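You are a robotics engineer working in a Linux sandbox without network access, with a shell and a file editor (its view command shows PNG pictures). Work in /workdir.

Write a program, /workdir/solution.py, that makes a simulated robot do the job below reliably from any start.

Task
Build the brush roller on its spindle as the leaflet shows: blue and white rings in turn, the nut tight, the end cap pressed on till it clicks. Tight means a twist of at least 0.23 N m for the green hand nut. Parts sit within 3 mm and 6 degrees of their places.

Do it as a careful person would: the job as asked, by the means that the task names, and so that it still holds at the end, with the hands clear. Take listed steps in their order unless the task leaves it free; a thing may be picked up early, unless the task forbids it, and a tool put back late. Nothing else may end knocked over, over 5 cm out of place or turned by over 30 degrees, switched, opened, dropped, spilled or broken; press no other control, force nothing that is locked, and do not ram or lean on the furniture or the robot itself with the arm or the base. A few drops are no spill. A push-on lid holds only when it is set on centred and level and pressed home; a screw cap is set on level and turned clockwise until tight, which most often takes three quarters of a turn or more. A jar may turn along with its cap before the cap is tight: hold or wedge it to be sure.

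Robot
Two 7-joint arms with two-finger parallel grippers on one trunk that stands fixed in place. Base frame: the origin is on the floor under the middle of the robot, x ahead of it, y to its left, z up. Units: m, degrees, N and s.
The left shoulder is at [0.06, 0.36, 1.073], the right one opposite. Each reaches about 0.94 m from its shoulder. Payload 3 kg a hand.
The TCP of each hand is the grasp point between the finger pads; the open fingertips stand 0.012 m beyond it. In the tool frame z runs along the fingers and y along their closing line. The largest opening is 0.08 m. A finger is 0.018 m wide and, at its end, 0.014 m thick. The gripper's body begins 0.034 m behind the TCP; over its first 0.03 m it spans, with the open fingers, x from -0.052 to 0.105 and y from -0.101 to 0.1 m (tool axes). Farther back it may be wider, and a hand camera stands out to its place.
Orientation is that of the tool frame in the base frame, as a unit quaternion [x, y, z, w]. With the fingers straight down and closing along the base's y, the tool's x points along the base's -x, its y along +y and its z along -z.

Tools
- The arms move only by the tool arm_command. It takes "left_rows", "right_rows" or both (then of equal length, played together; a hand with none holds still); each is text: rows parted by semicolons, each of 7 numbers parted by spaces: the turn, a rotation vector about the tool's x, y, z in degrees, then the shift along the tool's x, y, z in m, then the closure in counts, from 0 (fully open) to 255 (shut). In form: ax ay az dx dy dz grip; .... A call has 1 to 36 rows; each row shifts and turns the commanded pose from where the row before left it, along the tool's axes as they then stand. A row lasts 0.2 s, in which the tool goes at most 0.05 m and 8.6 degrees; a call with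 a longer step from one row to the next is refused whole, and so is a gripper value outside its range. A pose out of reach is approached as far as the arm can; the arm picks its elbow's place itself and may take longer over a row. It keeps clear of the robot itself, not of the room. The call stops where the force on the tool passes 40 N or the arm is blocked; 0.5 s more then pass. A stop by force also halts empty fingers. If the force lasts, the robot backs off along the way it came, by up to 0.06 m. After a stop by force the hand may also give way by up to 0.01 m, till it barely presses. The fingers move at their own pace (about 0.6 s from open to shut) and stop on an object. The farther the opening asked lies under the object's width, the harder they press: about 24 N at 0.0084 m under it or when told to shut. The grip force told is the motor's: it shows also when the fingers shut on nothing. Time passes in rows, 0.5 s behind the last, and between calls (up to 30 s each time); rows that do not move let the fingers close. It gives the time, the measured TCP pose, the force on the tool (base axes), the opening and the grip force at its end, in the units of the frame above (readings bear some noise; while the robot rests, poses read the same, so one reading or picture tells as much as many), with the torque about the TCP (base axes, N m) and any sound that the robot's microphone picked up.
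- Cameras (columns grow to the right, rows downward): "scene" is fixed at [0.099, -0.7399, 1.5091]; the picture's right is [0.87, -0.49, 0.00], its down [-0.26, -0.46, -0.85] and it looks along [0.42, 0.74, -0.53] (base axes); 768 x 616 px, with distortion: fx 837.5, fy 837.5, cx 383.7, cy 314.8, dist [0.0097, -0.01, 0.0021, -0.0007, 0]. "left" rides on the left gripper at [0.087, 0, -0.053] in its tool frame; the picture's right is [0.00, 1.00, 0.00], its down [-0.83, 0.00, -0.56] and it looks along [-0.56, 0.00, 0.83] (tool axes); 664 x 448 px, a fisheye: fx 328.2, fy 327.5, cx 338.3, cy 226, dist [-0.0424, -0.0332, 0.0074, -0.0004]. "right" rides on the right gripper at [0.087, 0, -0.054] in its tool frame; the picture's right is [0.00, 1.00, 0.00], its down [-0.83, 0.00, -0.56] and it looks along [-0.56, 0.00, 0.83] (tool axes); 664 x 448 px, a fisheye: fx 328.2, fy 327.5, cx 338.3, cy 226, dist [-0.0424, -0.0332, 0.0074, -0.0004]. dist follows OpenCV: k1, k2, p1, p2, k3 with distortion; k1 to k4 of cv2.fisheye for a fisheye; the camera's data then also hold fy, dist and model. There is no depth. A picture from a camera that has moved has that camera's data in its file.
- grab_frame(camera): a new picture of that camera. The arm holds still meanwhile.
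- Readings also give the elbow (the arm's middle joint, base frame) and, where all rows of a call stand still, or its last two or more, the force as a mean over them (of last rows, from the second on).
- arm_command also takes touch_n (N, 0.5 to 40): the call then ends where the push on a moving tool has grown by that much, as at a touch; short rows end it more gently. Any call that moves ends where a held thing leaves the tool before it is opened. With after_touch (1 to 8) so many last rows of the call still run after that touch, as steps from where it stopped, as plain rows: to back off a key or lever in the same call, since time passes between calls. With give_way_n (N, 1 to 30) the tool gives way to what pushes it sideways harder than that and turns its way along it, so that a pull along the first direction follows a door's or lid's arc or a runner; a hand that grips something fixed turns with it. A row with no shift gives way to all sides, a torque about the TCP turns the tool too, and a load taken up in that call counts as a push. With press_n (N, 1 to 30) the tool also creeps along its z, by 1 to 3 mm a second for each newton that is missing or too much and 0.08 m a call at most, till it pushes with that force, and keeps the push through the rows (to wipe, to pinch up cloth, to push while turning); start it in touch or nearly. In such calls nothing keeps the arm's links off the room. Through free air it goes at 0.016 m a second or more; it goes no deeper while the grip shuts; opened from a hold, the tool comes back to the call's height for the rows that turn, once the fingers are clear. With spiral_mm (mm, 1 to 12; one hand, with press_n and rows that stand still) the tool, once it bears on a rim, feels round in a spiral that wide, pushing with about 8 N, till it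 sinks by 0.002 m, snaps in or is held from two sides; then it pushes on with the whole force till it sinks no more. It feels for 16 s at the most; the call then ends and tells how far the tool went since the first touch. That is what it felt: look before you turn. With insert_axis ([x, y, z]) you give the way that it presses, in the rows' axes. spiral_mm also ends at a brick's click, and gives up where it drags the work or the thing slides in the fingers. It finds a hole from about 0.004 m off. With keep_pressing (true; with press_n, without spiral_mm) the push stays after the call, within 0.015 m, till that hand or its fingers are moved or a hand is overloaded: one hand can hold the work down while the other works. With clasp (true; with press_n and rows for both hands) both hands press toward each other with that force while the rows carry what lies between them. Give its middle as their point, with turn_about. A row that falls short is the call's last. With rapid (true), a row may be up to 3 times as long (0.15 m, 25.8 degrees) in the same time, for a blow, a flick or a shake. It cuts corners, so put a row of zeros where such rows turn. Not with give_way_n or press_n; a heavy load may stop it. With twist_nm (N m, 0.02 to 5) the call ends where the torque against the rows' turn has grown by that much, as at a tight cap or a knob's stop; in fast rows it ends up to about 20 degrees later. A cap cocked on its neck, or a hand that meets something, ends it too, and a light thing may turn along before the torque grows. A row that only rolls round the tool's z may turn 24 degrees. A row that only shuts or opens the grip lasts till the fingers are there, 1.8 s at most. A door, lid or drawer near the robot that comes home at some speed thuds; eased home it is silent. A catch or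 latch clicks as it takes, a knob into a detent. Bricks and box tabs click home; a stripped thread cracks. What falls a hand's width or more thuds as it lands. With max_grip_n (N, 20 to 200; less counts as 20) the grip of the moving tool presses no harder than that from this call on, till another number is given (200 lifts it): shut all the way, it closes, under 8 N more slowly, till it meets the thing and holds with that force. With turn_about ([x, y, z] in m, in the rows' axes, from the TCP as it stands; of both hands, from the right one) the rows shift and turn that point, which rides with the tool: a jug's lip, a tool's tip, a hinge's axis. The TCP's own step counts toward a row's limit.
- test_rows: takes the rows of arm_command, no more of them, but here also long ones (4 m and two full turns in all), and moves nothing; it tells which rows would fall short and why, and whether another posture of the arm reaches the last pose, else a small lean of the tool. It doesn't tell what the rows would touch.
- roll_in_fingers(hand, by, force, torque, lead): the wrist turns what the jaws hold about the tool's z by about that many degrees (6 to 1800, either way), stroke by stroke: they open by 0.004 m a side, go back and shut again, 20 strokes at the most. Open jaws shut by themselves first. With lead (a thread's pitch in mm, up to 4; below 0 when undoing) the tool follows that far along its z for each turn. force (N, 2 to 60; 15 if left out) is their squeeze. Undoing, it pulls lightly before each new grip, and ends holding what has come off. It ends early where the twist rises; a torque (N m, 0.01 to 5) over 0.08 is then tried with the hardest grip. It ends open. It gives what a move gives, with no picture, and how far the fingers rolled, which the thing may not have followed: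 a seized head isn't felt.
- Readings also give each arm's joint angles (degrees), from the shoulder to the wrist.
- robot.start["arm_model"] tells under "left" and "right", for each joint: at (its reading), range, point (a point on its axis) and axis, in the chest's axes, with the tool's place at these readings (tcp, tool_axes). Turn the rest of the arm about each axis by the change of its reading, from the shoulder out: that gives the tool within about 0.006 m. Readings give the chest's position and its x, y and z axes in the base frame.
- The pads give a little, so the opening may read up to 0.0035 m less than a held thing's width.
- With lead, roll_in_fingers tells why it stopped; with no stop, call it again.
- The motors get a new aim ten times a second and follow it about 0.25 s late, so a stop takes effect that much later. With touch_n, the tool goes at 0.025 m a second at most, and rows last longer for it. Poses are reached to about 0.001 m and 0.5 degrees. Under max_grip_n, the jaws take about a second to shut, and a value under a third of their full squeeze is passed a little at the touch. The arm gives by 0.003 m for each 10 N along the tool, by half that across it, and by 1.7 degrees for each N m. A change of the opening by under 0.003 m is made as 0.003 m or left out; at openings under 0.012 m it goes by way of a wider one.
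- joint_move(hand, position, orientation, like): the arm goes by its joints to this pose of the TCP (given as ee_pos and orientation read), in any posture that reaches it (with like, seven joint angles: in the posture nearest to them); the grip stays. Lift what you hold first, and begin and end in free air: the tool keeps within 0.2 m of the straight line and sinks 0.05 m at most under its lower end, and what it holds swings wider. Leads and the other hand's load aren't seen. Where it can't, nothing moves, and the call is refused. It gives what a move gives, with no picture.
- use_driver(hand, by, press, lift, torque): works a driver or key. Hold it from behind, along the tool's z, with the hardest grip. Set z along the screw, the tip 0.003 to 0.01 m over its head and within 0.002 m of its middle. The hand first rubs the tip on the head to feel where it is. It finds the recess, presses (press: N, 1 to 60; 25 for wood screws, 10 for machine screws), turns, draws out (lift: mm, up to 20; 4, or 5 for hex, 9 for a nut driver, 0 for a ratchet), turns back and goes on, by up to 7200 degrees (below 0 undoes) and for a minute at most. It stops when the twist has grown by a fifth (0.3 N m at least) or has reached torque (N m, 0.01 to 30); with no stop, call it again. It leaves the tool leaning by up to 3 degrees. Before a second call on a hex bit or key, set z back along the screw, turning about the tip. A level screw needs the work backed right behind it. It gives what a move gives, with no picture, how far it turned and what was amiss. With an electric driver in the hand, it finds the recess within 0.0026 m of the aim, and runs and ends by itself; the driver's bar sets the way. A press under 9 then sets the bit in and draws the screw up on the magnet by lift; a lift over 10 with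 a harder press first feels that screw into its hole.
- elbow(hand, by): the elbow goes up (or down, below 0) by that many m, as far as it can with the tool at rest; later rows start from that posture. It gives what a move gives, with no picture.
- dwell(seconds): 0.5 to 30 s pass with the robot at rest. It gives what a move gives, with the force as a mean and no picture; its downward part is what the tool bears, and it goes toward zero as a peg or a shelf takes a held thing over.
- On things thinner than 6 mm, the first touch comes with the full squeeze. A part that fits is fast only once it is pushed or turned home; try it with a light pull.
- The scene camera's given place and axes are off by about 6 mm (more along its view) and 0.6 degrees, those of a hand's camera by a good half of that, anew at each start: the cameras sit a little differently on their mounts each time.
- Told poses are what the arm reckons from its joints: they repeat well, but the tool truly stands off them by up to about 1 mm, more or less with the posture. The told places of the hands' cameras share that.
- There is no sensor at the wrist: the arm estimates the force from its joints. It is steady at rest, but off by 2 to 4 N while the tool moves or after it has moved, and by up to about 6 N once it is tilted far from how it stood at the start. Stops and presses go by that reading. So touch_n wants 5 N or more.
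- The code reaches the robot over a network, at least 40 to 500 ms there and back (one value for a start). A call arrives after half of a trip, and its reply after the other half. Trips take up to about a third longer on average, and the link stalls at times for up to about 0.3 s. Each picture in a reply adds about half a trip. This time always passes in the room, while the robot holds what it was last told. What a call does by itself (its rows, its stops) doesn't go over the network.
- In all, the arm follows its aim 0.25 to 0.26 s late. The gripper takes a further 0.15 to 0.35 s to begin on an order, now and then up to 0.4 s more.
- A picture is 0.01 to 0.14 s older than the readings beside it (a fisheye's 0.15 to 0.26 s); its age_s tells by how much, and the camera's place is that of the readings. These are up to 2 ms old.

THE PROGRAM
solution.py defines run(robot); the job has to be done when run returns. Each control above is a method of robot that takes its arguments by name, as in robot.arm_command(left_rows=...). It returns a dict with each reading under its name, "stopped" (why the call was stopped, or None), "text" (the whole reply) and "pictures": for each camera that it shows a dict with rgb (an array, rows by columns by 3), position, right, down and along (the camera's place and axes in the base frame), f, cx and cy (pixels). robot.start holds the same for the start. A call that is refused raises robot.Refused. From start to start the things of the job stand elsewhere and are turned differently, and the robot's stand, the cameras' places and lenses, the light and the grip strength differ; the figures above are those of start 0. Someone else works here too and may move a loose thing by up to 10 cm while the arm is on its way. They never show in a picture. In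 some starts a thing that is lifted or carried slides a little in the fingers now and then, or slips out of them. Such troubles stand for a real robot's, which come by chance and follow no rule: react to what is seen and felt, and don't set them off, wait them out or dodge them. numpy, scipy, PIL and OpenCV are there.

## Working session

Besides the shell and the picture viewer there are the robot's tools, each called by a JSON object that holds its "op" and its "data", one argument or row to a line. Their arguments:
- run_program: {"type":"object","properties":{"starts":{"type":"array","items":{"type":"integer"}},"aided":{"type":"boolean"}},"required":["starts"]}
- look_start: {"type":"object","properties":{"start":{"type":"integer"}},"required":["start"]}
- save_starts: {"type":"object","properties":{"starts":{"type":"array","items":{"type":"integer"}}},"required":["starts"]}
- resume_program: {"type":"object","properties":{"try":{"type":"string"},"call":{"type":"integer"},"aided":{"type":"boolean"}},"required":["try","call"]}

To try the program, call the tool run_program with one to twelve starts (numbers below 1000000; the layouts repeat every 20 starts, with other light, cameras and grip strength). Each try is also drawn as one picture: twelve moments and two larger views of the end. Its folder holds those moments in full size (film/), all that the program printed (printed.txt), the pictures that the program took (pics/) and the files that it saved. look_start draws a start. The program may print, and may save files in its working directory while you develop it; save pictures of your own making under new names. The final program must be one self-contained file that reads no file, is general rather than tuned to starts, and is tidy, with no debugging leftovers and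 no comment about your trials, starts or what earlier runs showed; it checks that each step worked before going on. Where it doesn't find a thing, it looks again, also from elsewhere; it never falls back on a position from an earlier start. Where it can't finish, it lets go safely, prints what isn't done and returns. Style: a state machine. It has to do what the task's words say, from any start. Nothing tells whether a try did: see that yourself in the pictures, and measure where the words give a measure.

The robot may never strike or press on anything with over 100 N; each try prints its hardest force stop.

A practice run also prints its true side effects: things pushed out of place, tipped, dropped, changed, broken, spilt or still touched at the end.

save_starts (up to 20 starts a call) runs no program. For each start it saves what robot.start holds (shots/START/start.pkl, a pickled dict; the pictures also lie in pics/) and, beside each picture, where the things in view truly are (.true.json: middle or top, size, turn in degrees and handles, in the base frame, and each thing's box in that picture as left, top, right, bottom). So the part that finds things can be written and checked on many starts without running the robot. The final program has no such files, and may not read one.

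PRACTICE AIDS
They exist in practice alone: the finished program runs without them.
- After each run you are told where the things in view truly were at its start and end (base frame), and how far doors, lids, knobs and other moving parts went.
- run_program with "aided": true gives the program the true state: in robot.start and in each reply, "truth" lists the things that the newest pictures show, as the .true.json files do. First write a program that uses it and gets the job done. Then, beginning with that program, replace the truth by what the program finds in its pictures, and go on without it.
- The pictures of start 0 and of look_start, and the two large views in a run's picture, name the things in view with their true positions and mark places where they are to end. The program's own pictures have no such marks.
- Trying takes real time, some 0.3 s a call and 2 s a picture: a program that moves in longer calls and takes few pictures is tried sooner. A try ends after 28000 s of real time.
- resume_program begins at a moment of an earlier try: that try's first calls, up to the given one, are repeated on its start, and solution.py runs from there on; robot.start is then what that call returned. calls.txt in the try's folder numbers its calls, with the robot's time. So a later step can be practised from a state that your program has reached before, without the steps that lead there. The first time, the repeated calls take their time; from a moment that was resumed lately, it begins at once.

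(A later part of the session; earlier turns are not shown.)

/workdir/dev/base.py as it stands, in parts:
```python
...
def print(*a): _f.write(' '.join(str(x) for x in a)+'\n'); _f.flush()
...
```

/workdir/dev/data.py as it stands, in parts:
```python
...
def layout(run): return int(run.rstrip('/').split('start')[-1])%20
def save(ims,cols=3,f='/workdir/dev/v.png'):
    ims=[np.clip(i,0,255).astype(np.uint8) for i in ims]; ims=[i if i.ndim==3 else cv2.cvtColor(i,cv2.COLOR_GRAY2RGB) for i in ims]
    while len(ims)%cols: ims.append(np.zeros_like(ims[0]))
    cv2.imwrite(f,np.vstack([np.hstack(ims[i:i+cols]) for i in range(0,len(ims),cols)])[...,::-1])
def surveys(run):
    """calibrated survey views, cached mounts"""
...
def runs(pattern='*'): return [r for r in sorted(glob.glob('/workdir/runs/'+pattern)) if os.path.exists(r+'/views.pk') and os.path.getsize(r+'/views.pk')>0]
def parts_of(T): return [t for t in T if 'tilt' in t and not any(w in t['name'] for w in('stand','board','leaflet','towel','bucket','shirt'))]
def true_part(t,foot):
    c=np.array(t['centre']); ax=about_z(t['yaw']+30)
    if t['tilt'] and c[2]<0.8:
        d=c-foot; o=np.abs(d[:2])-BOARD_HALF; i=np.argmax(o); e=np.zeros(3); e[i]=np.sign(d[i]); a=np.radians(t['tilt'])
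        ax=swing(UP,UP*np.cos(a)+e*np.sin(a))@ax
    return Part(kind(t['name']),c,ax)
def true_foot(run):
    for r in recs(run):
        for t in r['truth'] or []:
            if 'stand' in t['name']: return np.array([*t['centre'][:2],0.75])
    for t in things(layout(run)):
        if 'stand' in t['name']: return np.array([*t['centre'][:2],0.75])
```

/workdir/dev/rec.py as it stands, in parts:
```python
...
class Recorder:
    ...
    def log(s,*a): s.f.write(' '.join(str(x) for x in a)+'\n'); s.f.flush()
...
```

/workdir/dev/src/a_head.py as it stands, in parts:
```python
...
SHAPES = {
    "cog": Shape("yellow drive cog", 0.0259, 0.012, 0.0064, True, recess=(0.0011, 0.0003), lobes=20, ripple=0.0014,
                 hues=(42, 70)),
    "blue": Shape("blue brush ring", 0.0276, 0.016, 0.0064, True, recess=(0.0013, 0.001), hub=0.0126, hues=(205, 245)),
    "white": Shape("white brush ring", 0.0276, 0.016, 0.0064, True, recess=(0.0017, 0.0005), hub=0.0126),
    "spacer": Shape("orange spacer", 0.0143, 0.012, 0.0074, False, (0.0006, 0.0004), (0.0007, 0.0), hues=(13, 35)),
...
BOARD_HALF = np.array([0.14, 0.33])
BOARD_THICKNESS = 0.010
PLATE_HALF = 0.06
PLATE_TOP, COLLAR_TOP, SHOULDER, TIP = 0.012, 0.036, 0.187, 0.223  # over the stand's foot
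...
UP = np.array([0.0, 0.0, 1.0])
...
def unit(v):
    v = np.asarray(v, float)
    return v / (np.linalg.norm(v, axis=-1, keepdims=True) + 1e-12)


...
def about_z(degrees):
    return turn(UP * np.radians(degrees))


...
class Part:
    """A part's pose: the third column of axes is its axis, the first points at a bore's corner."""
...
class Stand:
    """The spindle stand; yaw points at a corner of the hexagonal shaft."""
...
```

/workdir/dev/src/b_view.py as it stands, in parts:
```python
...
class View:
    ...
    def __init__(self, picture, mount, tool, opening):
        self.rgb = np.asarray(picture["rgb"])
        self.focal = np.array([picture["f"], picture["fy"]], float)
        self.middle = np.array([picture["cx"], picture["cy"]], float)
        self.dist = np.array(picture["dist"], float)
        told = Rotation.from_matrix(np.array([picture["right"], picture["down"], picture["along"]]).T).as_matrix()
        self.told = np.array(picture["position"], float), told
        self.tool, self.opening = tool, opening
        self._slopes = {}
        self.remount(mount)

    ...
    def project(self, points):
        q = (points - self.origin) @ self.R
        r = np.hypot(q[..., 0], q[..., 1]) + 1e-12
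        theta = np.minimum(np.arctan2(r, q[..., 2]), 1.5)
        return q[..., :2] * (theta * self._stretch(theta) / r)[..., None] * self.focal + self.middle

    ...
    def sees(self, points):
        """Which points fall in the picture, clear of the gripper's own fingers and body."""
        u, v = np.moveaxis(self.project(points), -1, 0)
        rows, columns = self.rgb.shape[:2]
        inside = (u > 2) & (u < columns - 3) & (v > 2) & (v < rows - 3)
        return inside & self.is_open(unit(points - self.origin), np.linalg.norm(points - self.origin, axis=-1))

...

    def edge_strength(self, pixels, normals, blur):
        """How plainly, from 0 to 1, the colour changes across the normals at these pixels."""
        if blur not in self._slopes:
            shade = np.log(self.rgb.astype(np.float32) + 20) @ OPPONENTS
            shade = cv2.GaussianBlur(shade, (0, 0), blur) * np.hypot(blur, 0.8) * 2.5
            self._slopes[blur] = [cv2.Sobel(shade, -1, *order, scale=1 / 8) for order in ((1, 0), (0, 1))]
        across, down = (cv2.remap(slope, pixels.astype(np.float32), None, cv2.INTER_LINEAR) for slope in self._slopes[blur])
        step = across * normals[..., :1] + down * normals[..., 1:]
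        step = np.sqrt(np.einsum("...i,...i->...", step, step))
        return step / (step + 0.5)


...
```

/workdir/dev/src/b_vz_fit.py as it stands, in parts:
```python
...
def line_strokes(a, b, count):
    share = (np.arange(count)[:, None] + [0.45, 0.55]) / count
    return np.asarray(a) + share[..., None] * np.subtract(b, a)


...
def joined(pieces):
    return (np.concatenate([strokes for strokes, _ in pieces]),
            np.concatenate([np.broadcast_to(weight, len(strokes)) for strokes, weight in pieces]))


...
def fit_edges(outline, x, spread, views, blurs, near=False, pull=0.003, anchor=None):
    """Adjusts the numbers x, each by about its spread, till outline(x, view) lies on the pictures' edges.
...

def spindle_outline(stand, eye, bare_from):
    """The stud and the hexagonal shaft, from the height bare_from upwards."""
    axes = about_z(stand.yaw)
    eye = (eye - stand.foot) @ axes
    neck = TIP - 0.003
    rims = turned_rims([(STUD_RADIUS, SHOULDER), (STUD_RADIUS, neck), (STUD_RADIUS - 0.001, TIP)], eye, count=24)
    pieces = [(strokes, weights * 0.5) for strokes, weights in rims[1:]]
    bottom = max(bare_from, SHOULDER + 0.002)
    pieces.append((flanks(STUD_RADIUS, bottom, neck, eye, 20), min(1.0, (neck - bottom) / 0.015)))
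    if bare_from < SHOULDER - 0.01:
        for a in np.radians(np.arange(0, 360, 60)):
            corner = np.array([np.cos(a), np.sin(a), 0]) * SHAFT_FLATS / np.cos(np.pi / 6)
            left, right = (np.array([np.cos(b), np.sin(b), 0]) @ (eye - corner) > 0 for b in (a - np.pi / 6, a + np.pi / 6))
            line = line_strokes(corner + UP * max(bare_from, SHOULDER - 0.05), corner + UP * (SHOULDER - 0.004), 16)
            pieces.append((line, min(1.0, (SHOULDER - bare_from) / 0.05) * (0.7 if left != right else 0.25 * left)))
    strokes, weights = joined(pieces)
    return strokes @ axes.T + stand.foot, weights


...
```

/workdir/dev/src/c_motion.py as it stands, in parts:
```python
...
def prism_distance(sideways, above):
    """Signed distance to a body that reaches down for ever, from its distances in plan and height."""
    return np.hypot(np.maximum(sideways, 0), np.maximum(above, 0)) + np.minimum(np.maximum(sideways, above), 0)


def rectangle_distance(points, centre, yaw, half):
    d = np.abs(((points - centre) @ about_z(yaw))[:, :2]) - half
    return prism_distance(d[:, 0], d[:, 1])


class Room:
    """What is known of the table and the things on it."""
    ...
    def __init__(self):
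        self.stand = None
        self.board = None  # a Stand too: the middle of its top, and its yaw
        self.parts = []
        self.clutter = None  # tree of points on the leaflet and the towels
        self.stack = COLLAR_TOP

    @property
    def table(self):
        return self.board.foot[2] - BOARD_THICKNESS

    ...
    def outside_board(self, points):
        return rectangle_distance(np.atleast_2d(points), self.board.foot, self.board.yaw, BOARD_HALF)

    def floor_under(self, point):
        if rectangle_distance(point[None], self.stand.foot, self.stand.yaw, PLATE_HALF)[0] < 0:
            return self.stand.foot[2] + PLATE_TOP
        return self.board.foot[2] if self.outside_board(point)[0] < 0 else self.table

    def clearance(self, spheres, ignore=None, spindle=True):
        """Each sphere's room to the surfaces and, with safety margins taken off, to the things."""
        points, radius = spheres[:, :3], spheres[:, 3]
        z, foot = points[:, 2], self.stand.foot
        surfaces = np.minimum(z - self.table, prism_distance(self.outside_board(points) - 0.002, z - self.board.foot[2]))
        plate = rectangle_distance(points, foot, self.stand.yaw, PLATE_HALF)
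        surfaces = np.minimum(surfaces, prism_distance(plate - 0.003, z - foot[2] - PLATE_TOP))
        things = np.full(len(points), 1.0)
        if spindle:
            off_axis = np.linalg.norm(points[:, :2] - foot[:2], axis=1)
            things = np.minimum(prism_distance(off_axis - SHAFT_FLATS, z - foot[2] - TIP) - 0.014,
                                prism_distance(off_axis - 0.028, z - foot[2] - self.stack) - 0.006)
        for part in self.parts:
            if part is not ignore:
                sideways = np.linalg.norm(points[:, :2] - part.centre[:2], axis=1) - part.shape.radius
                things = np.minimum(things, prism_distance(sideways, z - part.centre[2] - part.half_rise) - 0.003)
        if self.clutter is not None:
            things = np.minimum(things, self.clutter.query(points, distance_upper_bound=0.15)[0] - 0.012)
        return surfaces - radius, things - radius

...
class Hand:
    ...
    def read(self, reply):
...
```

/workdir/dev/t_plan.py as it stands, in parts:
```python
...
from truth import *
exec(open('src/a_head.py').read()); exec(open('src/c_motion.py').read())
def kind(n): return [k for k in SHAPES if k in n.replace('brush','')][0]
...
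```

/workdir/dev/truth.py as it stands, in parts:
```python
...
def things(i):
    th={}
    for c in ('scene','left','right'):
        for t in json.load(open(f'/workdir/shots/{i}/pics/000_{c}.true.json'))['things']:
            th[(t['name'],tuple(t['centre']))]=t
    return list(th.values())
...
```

```bash
cd /workdir/dev; python - <<'EOF'
s=open('src/b_view.py').read()
s=s.replace("""        self._slopes = {}
""","""        self.gain = np.ones(3)
        self._slopes = {}
""").replace("""    def edge_strength(""","""    def colours(self, points):
        \"\"\"The white-balanced colours at a list or a grid of points.\"\"\"
        pixels = np.atleast_3d(self.project(points).astype(np.float32).T).T
        found = cv2.remap(cv2.GaussianBlur(self.rgb, (0, 0), 0.8), np.ascontiguousarray(pixels), None, cv2.INTER_LINEAR)
        return (found * self.gain).astype(np.float32).reshape(points.shape)

    def edge_strength(""").replace("""        pixels = np.atleast_3d(self.project(points).astype(np.float32).T).T
        found = cv2.remap(cv2.GaussianBlur(self.rgb, (0, 0), 0.8), np.ascontiguousarray(pixels), None, cv2.INTER_LINEAR)
""","""        pixels = self.project(points).astype(np.float32).reshape(len(points), -1, 2)
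        found = cv2.remap(cv2.GaussianBlur(self.rgb, (0, 0), 0.8), pixels, None, cv2.INTER_LINEAR)
""")
open('src/b_view.py','w').write(s)
s=open('src/b_vz_fit.py').read()
s=s.replace('''def spindle_outline(''','''def slab_outline(stand, half, bottom, top, eye):
    """The rim of a rectangular slab."""
    axes = about_z(stand.yaw)
    eye = (eye - stand.foot) @ axes
    corners = np.array([[1, 1, 0], [-1, 1, 0], [-1, -1, 0], [1, -1, 0]]) * np.r_[half, 0]
    pieces = []
    for a, b in zip(corners, np.roll(corners, -1, 0)):
        facing = (eye - a) @ (a + b) > 0
        pieces += [(line_strokes(a + UP * top, b + UP * top, 24), 0.3 if facing else 1.0),
                   (line_strokes(a + UP * bottom, b + UP * bottom, 24), float(facing))]
    strokes, weights = joined(pieces)
    return strokes @ axes.T + stand.foot, weights


def spindle_outline(''')
open('src/b_vz_fit.py','w').write(s)
s=open('src/c_motion.py').read()
s=s.replace("""        self.stack = COLLAR_TOP
""","""        self.stack = COLLAR_TOP
        self.ground = None  # which cells of PLAN are table or board where a part could lie
""").replace('''    def floor_under(self, point):
        if rectangle_distance(point[None], self.stand.foot, self.stand.yaw, PLATE_HALF)[0] < 0:
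            return self.stand.foot[2] + PLATE_TOP
        return self.board.foot[2] if self.outside_board(point)[0] < 0 else self.table
''','''    def outside_plate(self, points):
        return rectangle_distance(points, self.stand.foot, self.plate_yaw, PLATE_HALF)

    def floor_under(self, points):
        return (self.table + BOARD_THICKNESS * (self.outside_board(points) < 0)
                + PLATE_TOP * (self.outside_plate(points) < 0))

    def spindle_hides(self, eye, points):
        """Which points the spindle, with what is on it, hides from the eye."""
        hidden, to_eye, to_axis = False, eye - points, (self.stand.foot - points)[..., :2]
        share = np.sum(to_axis * to_eye[..., :2], -1) / (np.sum(to_eye[..., :2] ** 2, -1) + 1e-9)
        for radius, height in ((0.011, TIP + 0.005), (0.033 if self.stack > COLLAR_TOP else 0.022, self.stack + 0.004)):
            below_top = np.clip((self.stand.foot[2] + height - points[..., 2]) / to_eye[..., 2], 0, 1)
            nearest = to_eye[..., :2] * np.clip(share, 0, below_top)[..., None]
            hidden |= np.linalg.norm(to_axis - nearest, axis=-1) < radius
        return hidden
''').replace("return rectangle_distance(np.atleast_2d(points), self.board.foot","return rectangle_distance(points, self.board.foot")
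s=s.replace("""    d = np.abs(((points - centre) @ about_z(yaw))[:, :2]) - half
    return prism_distance(d[:, 0], d[:, 1])""","""    d = np.abs(((points - centre) @ about_z(yaw))[..., :2]) - half
    return prism_distance(d[..., 0], d[..., 1])""")
s=s.replace("""        plate = rectangle_distance(points, foot, self.stand.yaw, PLATE_HALF)
        surfaces = np.minimum(surfaces, prism_distance(plate - 0.003, z - foot[2] - PLATE_TOP))""","""        surfaces = np.minimum(surfaces, prism_distance(self.outside_plate(points) - 0.003, z - foot[2] - PLATE_TOP))""")
s=s.replace("self.plate_yaw","self.stand.yaw")
open('src/c_motion.py','w').write(s)
EOF
cat > src/c_survey.py <<'EOF'


# ---------------------------------------------------------------- surveying the table

CELL = 0.002
PLAN = np.dstack(np.mgrid[0.3:1.0:CELL, -0.7:0.8:CELL])
BOARD_COLOUR = np.array([143.0, 158.0, 152.0])
BOARD_TINT, TABLE_TINT, WHITE_TINT, BLACK_TINT = TINTS = np.array([[-0.10, -0.04], [0.035, -0.115], [0.01, -0.04], [0, 0.01]])


def at_height(plan, z):
    return np.dstack([plan, np.broadcast_to(z, plan.shape[:2])])


def plan_picture(views, points, hides=None):
    """The median colour of each point over the views that show it; NaN where none does."""
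    layers = np.array([view.colours(points) for view in views])
    for layer, view in zip(layers, views):
        layer[~view.sees(points) | (hides(view.origin, points) if hides else False)] = np.nan
    middle = np.isfinite(layers).sum(0, keepdims=True) // 2
    return np.take_along_axis(np.sort(layers, axis=0), middle, 0)[0]


def tint(colours):
    """Red and blue against green, whatever the brightness."""
    shade = np.log(colours + 3)
    return shade[..., [0, 2]] - shade[..., [1]]


def hue_and_saturation(colours):
    hsv = cv2.cvtColor(np.nan_to_num(colours).reshape(-1, 1, 3), cv2.COLOR_RGB2HSV).reshape(colours.shape)
    return hsv[..., 0], hsv[..., 1]


def colour_of(kind, colours):
    """Which of the colours are those of a kind of part; kind None stands for the bare board or table."""
    hue, saturation = hue_and_saturation(colours)
    if kind and SHAPES[kind].hues:
        low, high = SHAPES[kind].hues
        return ((hue - low) % 360 < high - low) & (saturation > 0.28)
    distances = np.linalg.norm(tint(np.nan_to_num(colours))[..., None, :] - TINTS, axis=-1)
    return np.isfinite(colours[..., 0]) & (distances.min(-1) < 0.1) & ((distances.argmin(-1) >= 2) == bool(kind))


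def balance(view, board):
    """Sets a view's white balance by the board."""
    points = board.foot + np.mgrid[-1:1:40j, -1:1:90j, 0:1].reshape(3, -1).T * np.r_[BOARD_HALF - 0.01, 0] @ about_z(board.yaw).T
    points = points[view.sees(points)]
    if len(points) > 200:
        view.gain = view.gain * BOARD_COLOUR / np.median(view.colours(points), axis=0)


def find_rectangle(picture, plan, half, period):
    """Where, and how turned, a rectangle stands out most from the picture round it."""
    cell = plan[1, 0, 0] - plan[0, 0, 0]
    reach = int((np.linalg.norm(half) + 0.02) / cell)
    offsets = at_height(np.dstack(np.mgrid[-reach:reach + 1, -reach:reach + 1]) * cell, 0.0)
    found = []
    for yaw in np.arange(-period / 2, period / 2, 3):
        outside = rectangle_distance(offsets, 0, yaw, half)
        kernel = -np.sign(outside) * (np.abs(outside) < 0.02)
        response = cv2.filter2D(picture.astype(np.float32), -1, kernel - (kernel != 0) * kernel.sum() / np.abs(kernel).sum())
        found.append((response.max(), yaw, *plan.reshape(-1, 2)[response.argmax()]))
    _, yaw, x, y = max(found)
    return x, y, yaw


def find_board(views, height):
    plan = PLAN[::2, ::2]
    greenness = []
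    for view in views:
        redness = tint(plan_picture([view], at_height(plan, height)))[..., 0]
        greenness.append(np.nan_to_num(np.clip(np.nanmedian(redness) - redness, -0.1, 0.1)))
    x, y, yaw = find_rectangle(np.sum(greenness, axis=0), plan, BOARD_HALF, 180)

    def outline(x, view):
        return slab_outline(Stand(x[:3], x[3]), BOARD_HALF, -BOARD_THICKNESS, 0, view.origin)

    x, quality = fit_edges(outline, [x, y, height, yaw], [0.006, 0.006, 0.012, 1.5], views, (5, 2.5, 1.2, 0.7))
    return Stand(x[:3], x[3]), quality


def stand_outline(stand, eye, bare_from):
    return joined([slab_outline(stand, (PLATE_HALF, PLATE_HALF), 0, PLATE_TOP, eye), spindle_outline(stand, eye, bare_from)])


def find_stand(views, room):
    """Finds the square plate on the board, then which way the shaft's corners point."""
    plan = PLAN[::2, ::2]
    points = at_height(plan, room.board.foot[2] + PLATE_TOP)
    not_board = np.linalg.norm(tint(plan_picture(views, points)) - BOARD_TINT, axis=-1) > 0.06
    x, y, yaw = find_rectangle(not_board & (room.outside_board(points) < -0.01), plan, (PLATE_HALF, PLATE_HALF), 90)

    def outline(x, view):
        return stand_outline(Stand(np.r_[x[:2], room.board.foot[2]], x[2]), view.origin, room.stack)

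    x, quality = max((fit_edges(outline, [x, y, yaw + quarter], [0.003, 0.003, 2], views, (3, 1.5, 0.7)) for quarter in (0, 90)),
                     key=lambda fit: fit[1])
    return Stand(np.r_[x[:2], room.board.foot[2]], x[2]), quality


def leaflet_points(cloud, room):
    """Points all over the leaflet: the upright plane on which most of the raised points lie."""
    cloud = cloud[(cloud[:, 2] > room.table + 0.025) & (room.outside_board(cloud) > 0.01) & (room.outside_board(cloud) < 0.3)]
    best, rng = np.zeros(len(cloud), bool), np.random.default_rng(0)
    for _ in range(300 if len(cloud) > 20 else 0):
        a, b, c = rng.choice(cloud, 3, replace=False)
        normal = unit(np.cross(b - a, c - a))
        on_plane = np.abs((cloud - a) @ normal) < 0.004
        if 0.2 < abs(normal[2]) < 0.8 and on_plane.sum() > best.sum():
            best = on_plane
    if best.sum() < 15:
        return np.empty((0, 3))
    middle = cloud[best].mean(0)
    normal = np.linalg.svd(cloud[best] - middle, full_matrices=False)[2][2]
    sideways = unit(np.cross(UP, normal))
    rising = np.cross(normal, sideways) / np.cross(normal, sideways)[2]
    span = (cloud[best] - middle) @ sideways
    width, height = np.mgrid[span.min() - 0.07:span.max() + 0.07:0.008, room.table:room.table + 0.3:0.007].reshape(2, -1, 1)
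    return middle + width * sideways + (height - middle[2]) * rising


def cloth_points(views, picture, room):
    """Points that fill the large coloured things on the table, as high as all views allow them to be."""
    coloured = ((hue_and_saturation(picture)[1] > 0.33) & room.ground).astype(np.uint8)
    cloth = cv2.dilate(cv2.morphologyEx(coloured, cv2.MORPH_OPEN, np.ones((25, 25))), np.ones((31, 31))) & coloured
    columns = PLAN[::3, ::3][cloth[::3, ::3] > 0]
    points, standing = [np.empty((0, 3))], np.ones(len(columns), bool)
    for z in room.table + np.arange(0.004, 0.11, 0.008) if len(columns) else ():
        layer = np.c_[columns, np.full(len(columns), z)]
        standing &= sum(view.sees(layer) & (hue_and_saturation(view.colours(layer))[1] < 0.22) for view in views) < 2
        points.append(layer[standing])
    return np.vstack(points)


def map_surroundings(views, cloud, room):
    """Notes how far the table reaches, and the leaflet and the cloths on it."""
    picture = plan_picture(views, at_height(PLAN, room.table))
    bright = cv2.morphologyEx((picture.max(-1) > 135).astype(np.uint8), cv2.MORPH_OPEN, np.ones((7, 7)))
    rim = max(cv2.findContours(bright, cv2.RETR_EXTERNAL, cv2.CHAIN_APPROX_SIMPLE)[0], key=cv2.contourArea)
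    top = cv2.fillConvexPoly(np.zeros_like(bright), cv2.boxPoints(cv2.minAreaRect(rim)).round().astype(np.int32), 1)
    room.ground = cv2.erode(top, np.ones((5, 5))) > 0
    leaflet = leaflet_points(cloud, room)
    room.clutter = cKDTree(np.vstack([leaflet, cloth_points(views, picture, room)]))
    if len(leaflet):
        cells = ((leaflet[:, :2] - PLAN[0, 0]) / CELL)[:, ::-1].round().astype(np.int32)
        behind = cv2.fillConvexPoly(np.zeros_like(bright), cv2.convexHull(cells), 1)
        room.ground &= np.cumsum(behind, axis=0) == 0


def spot_parts(views, room):
    """The loose parts that the views show, roughly placed, and the cells of PLAN that they show bare."""
    floor = cv2.blur(room.floor_under(at_height(PLAN, 0.0)), (9, 9))
    points = at_height(PLAN, floor + 0.007)
    picture = plan_picture(views, points, room.spindle_hides)
    picture[~room.ground] = np.nan
    unseen = cv2.dilate(np.isnan(picture[..., 0]).astype(np.uint8), np.ones((3, 3))) > 0
    found = []
    for kind, shape in SHAPES.items():
        mask = colour_of(kind, picture) & (bool(shape.hues) | (room.outside_plate(points) > 0.008))
        mask = cv2.morphologyEx(mask.astype(np.uint8), cv2.MORPH_OPEN, np.ones((2, 2) if shape.hues else (4, 4)))
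        for rim in cv2.findContours(mask, cv2.RETR_EXTERNAL, cv2.CHAIN_APPROX_NONE)[0]:
            (column, row), sides, _ = cv2.minAreaRect(rim)
            short, long = (np.sort(sides) + 1) * CELL
            if not (1.5 * shape.radius < long < 2 * shape.radius + 1.2 * shape.height + 0.004
                    and 0.8 * shape.height < short < 2 * shape.radius + 0.009) or unseen[rim[:, 0, 1], rim[:, 0, 0]].any():
                continue
            brightness = np.nanpercentile(picture[cv2.drawContours(np.zeros_like(mask), [rim], 0, 1, -1) > 0], [15, 70])
            if shape.hues or (brightness[1] > 100 and brightness[1] > 1.4 * brightness[0]) == (kind == "white"):
                centre = np.r_[PLAN[0, 0] + (np.array([row, column]) - 0.5) * CELL, 0]
                found.append(Part(kind, centre + UP * (room.floor_under(centre) + shape.height / 2)))
    return found, colour_of(None, picture)
EOF
cat > t12.py <<'EOF'
from t7 import *
def survey(run,verbose=True):
    V,M=surveys(run); foot=true_foot(run); views=V['left']+V['right']; r=Room(); t0=time.time()
    r.board,qb=find_board(views,0.745); t1=time.time()
    for v in views: balance(v,r.board)
    r.stand,qs=find_stand(views,r); t2=time.time()
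    map_surroundings(views,np.vstack([M[h][1] for h in M]),r); t3=time.time()
    r.parts,bare=spot_parts(views,r); t4=time.time()
    if verbose: print(run[-11:],'board',((r.board.foot-foot)*1000).round(1),round(r.board.yaw,1),round(qb,2),'stand',((r.stand.foot-foot)*1000).round(1),round(r.stand.yaw,1),round(qs,2),np.diff([t0,t1,t2,t3,t4]).round(1))
    return r,V,M
if __name__=='__main__':
  ims=[]
  for run in runs(sys.argv[1]):
    r,V,M=survey(run); foot=true_foot(run); views=V['left']+V['right']
    T=[true_part(t,foot) for t in parts_of(things(layout(run)))]; left=list(r.parts); err=[]
    for p in T:
        m=[q for q in left if q.kind==p.kind and np.linalg.norm(q.centre-p.centre)<0.015]
        if m: left.remove(m[0]); err.append(np.linalg.norm((m[0].centre-p.centre)[:2]))
        else: print('   missed',p.kind,p.centre)
    print('   err',(np.array(err)*1000).round(1),'extra',[(q.kind,q.centre.round(3).tolist()) for q in left])
    im=np.nan_to_num(plan_picture(views,at_height(PLAN,0.757))); im[~r.ground]*=0.5
    P=r.clutter.data
    for p in P[np.argsort(P[:,2])]:
        i,j=((p[:2]-PLAN[0,0])/CELL).round().astype(int)
        if 0<=i<im.shape[0] and 0<=j<im.shape[1]: im[i:i+2,j:j+2]=(min(255,(p[2]-0.74)*2500),0,255)
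    ims.append(cv2.resize(im,None,fx=.88,fy=.88))
  save(ims[:9],3)
EOF
python t12.py '00[678]*'
```

```text
006_start20 board [-0.1  0.6 -2.9] 0.1 0.28 stand [ 0.8 -0.1 -2.9] -0.4 0.29 [1.3 1.2 0.8 1.1]
   err [7.6 3.2 1.7 2.2 1.  4.5 4.1 2.  4.1 3.2 2.2 6.  5.4 3.2] extra [('disc', [0.835, -0.134, 0.742])]
006_start26 board [-0.9 -0.1 -2.3] -0.0 0.29 stand [-0.   0.1 -2.3] -0.9 0.31 [1.3 1.3 0.8 1. ]
   missed white [ 0.747 -0.016  0.758]
   err [2.2 1.2 2.1 4.5 2.8 1.  1.  1.4 1.  5.1 1.4 2.  1.4] extra []
006_start31 board [-0.1  0.1 -2.1] 0.1 0.28 stand [ 0.5 -0.1 -2.1] 0.6 0.31 [0.8 1.1 0.7 1. ]
   err [3.7 8.2 1.4 3.6 3.2 5.7 2.5 2.  1.4 3.6 1.  1.4 4.5 3.2] extra [('disc', [0.988, -0.224, 0.742]), ('disc', [0.9, -0.561, 0.742]), ('disc', [0.772, -0.285, 0.752])]
006_start37 board [ 0.1 -0.2 -2.6] 0.0 0.3 stand [ 1.5 -0.  -2.6] -0.4 0.34 [0.9 1.  0.8 1. ]
   err [0.1 4.5 2.2 3.2 2.  7.  3.2 3.6 3.  7.6 2.  2.8 3.5 3. ] extra [('disc', [0.832, 0.256, 0.742]), ('disc', [0.663, 0.592, 0.742]), ('disc', [0.598, 0.561, 0.742]), ('bush', [0.884, -0.302, 0.743])]
/007_start1 board [ 0.3  0.6 -2.3] -0.1 0.25 stand [-0.1  0.7 -2.3] -1.9 0.26 [0.8 1.1 0.8 1.1]
   err [2.2 5.  6.3 1.  1.4 2.2 3.2 1.  2.2 5.  1.  1.4 4.2 4.2] extra [('disc', [0.981, -0.532, 0.742]), ('bush', [0.823, -0.375, 0.744]), ('bush', [0.814, -0.352, 0.744]), ('bush', [0.749, -0.342, 0.744])]
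007_start11 board [ 0.8  1.  -1.6] 0.2 0.29 stand [ 1.3  0.4 -1.6] 0.6 0.33 [0.8 1.  0.8 1. ]
   err [5.  9.6 3.6 4.4 4.1 6.4 3.5 1.4 2.2 5.1 3.  2.2 4.1 4. ] extra []
007_start12 board [ 0.3 -0.4 -2.4] -0.2 0.29 stand [ 0.   0.2 -2.4] 0.2 0.31 [0.8 1.  0.8 0.9]
   err [2.5 1.  2.3 2.  2.2 5.1 2.9 1.  1.  3.5 2.2 1.4 3.  4.1] extra [('disc', [0.88, -0.371, 0.742]), ('disc', [0.745, -0.658, 0.742]), ('disc', [0.633, -0.658, 0.742])]
008_start43 board [-1.1  1.3 -2.4] 0.1 0.27 stand [-0.2  0.6 -2.4] 1.2 0.29 [0.8 1.  0.7 1. ]
   err [5.4 4.5 3.2 2.  3.4 1.4 2.2 1.  3.2 3.  3.2 3.2 3.6 2.2] extra [('disc', [0.668, -0.508, 0.742]), ('disc', [0.606, -0.508, 0.742])]
008_start46 board [-0.8 -0.9 -2.6] 0.1 0.3 stand [-0.3  0.9 -2.6] -0.3 0.31 [0.9 1.1 0.9 1.1]
   missed white [ 0.747 -0.016  0.758]
   err [1.4 0.7 2.  4.3 1.4 1.  1.  2.2 2.2 6.1 1.  2.2 1.4] extra []
008_start57 board [-0.7 -0.2 -2.2] 0.1 0.28 stand [ 1.1  0.2 -2.2] 0.3 0.33 [0.9 1.1 0.8 1.1]
   err [2.9 3.6 1.8 2.2 2.5 6.1 1.  2.1 2.2 6.4 1.4 2.2 3.  2.2] extra []
```

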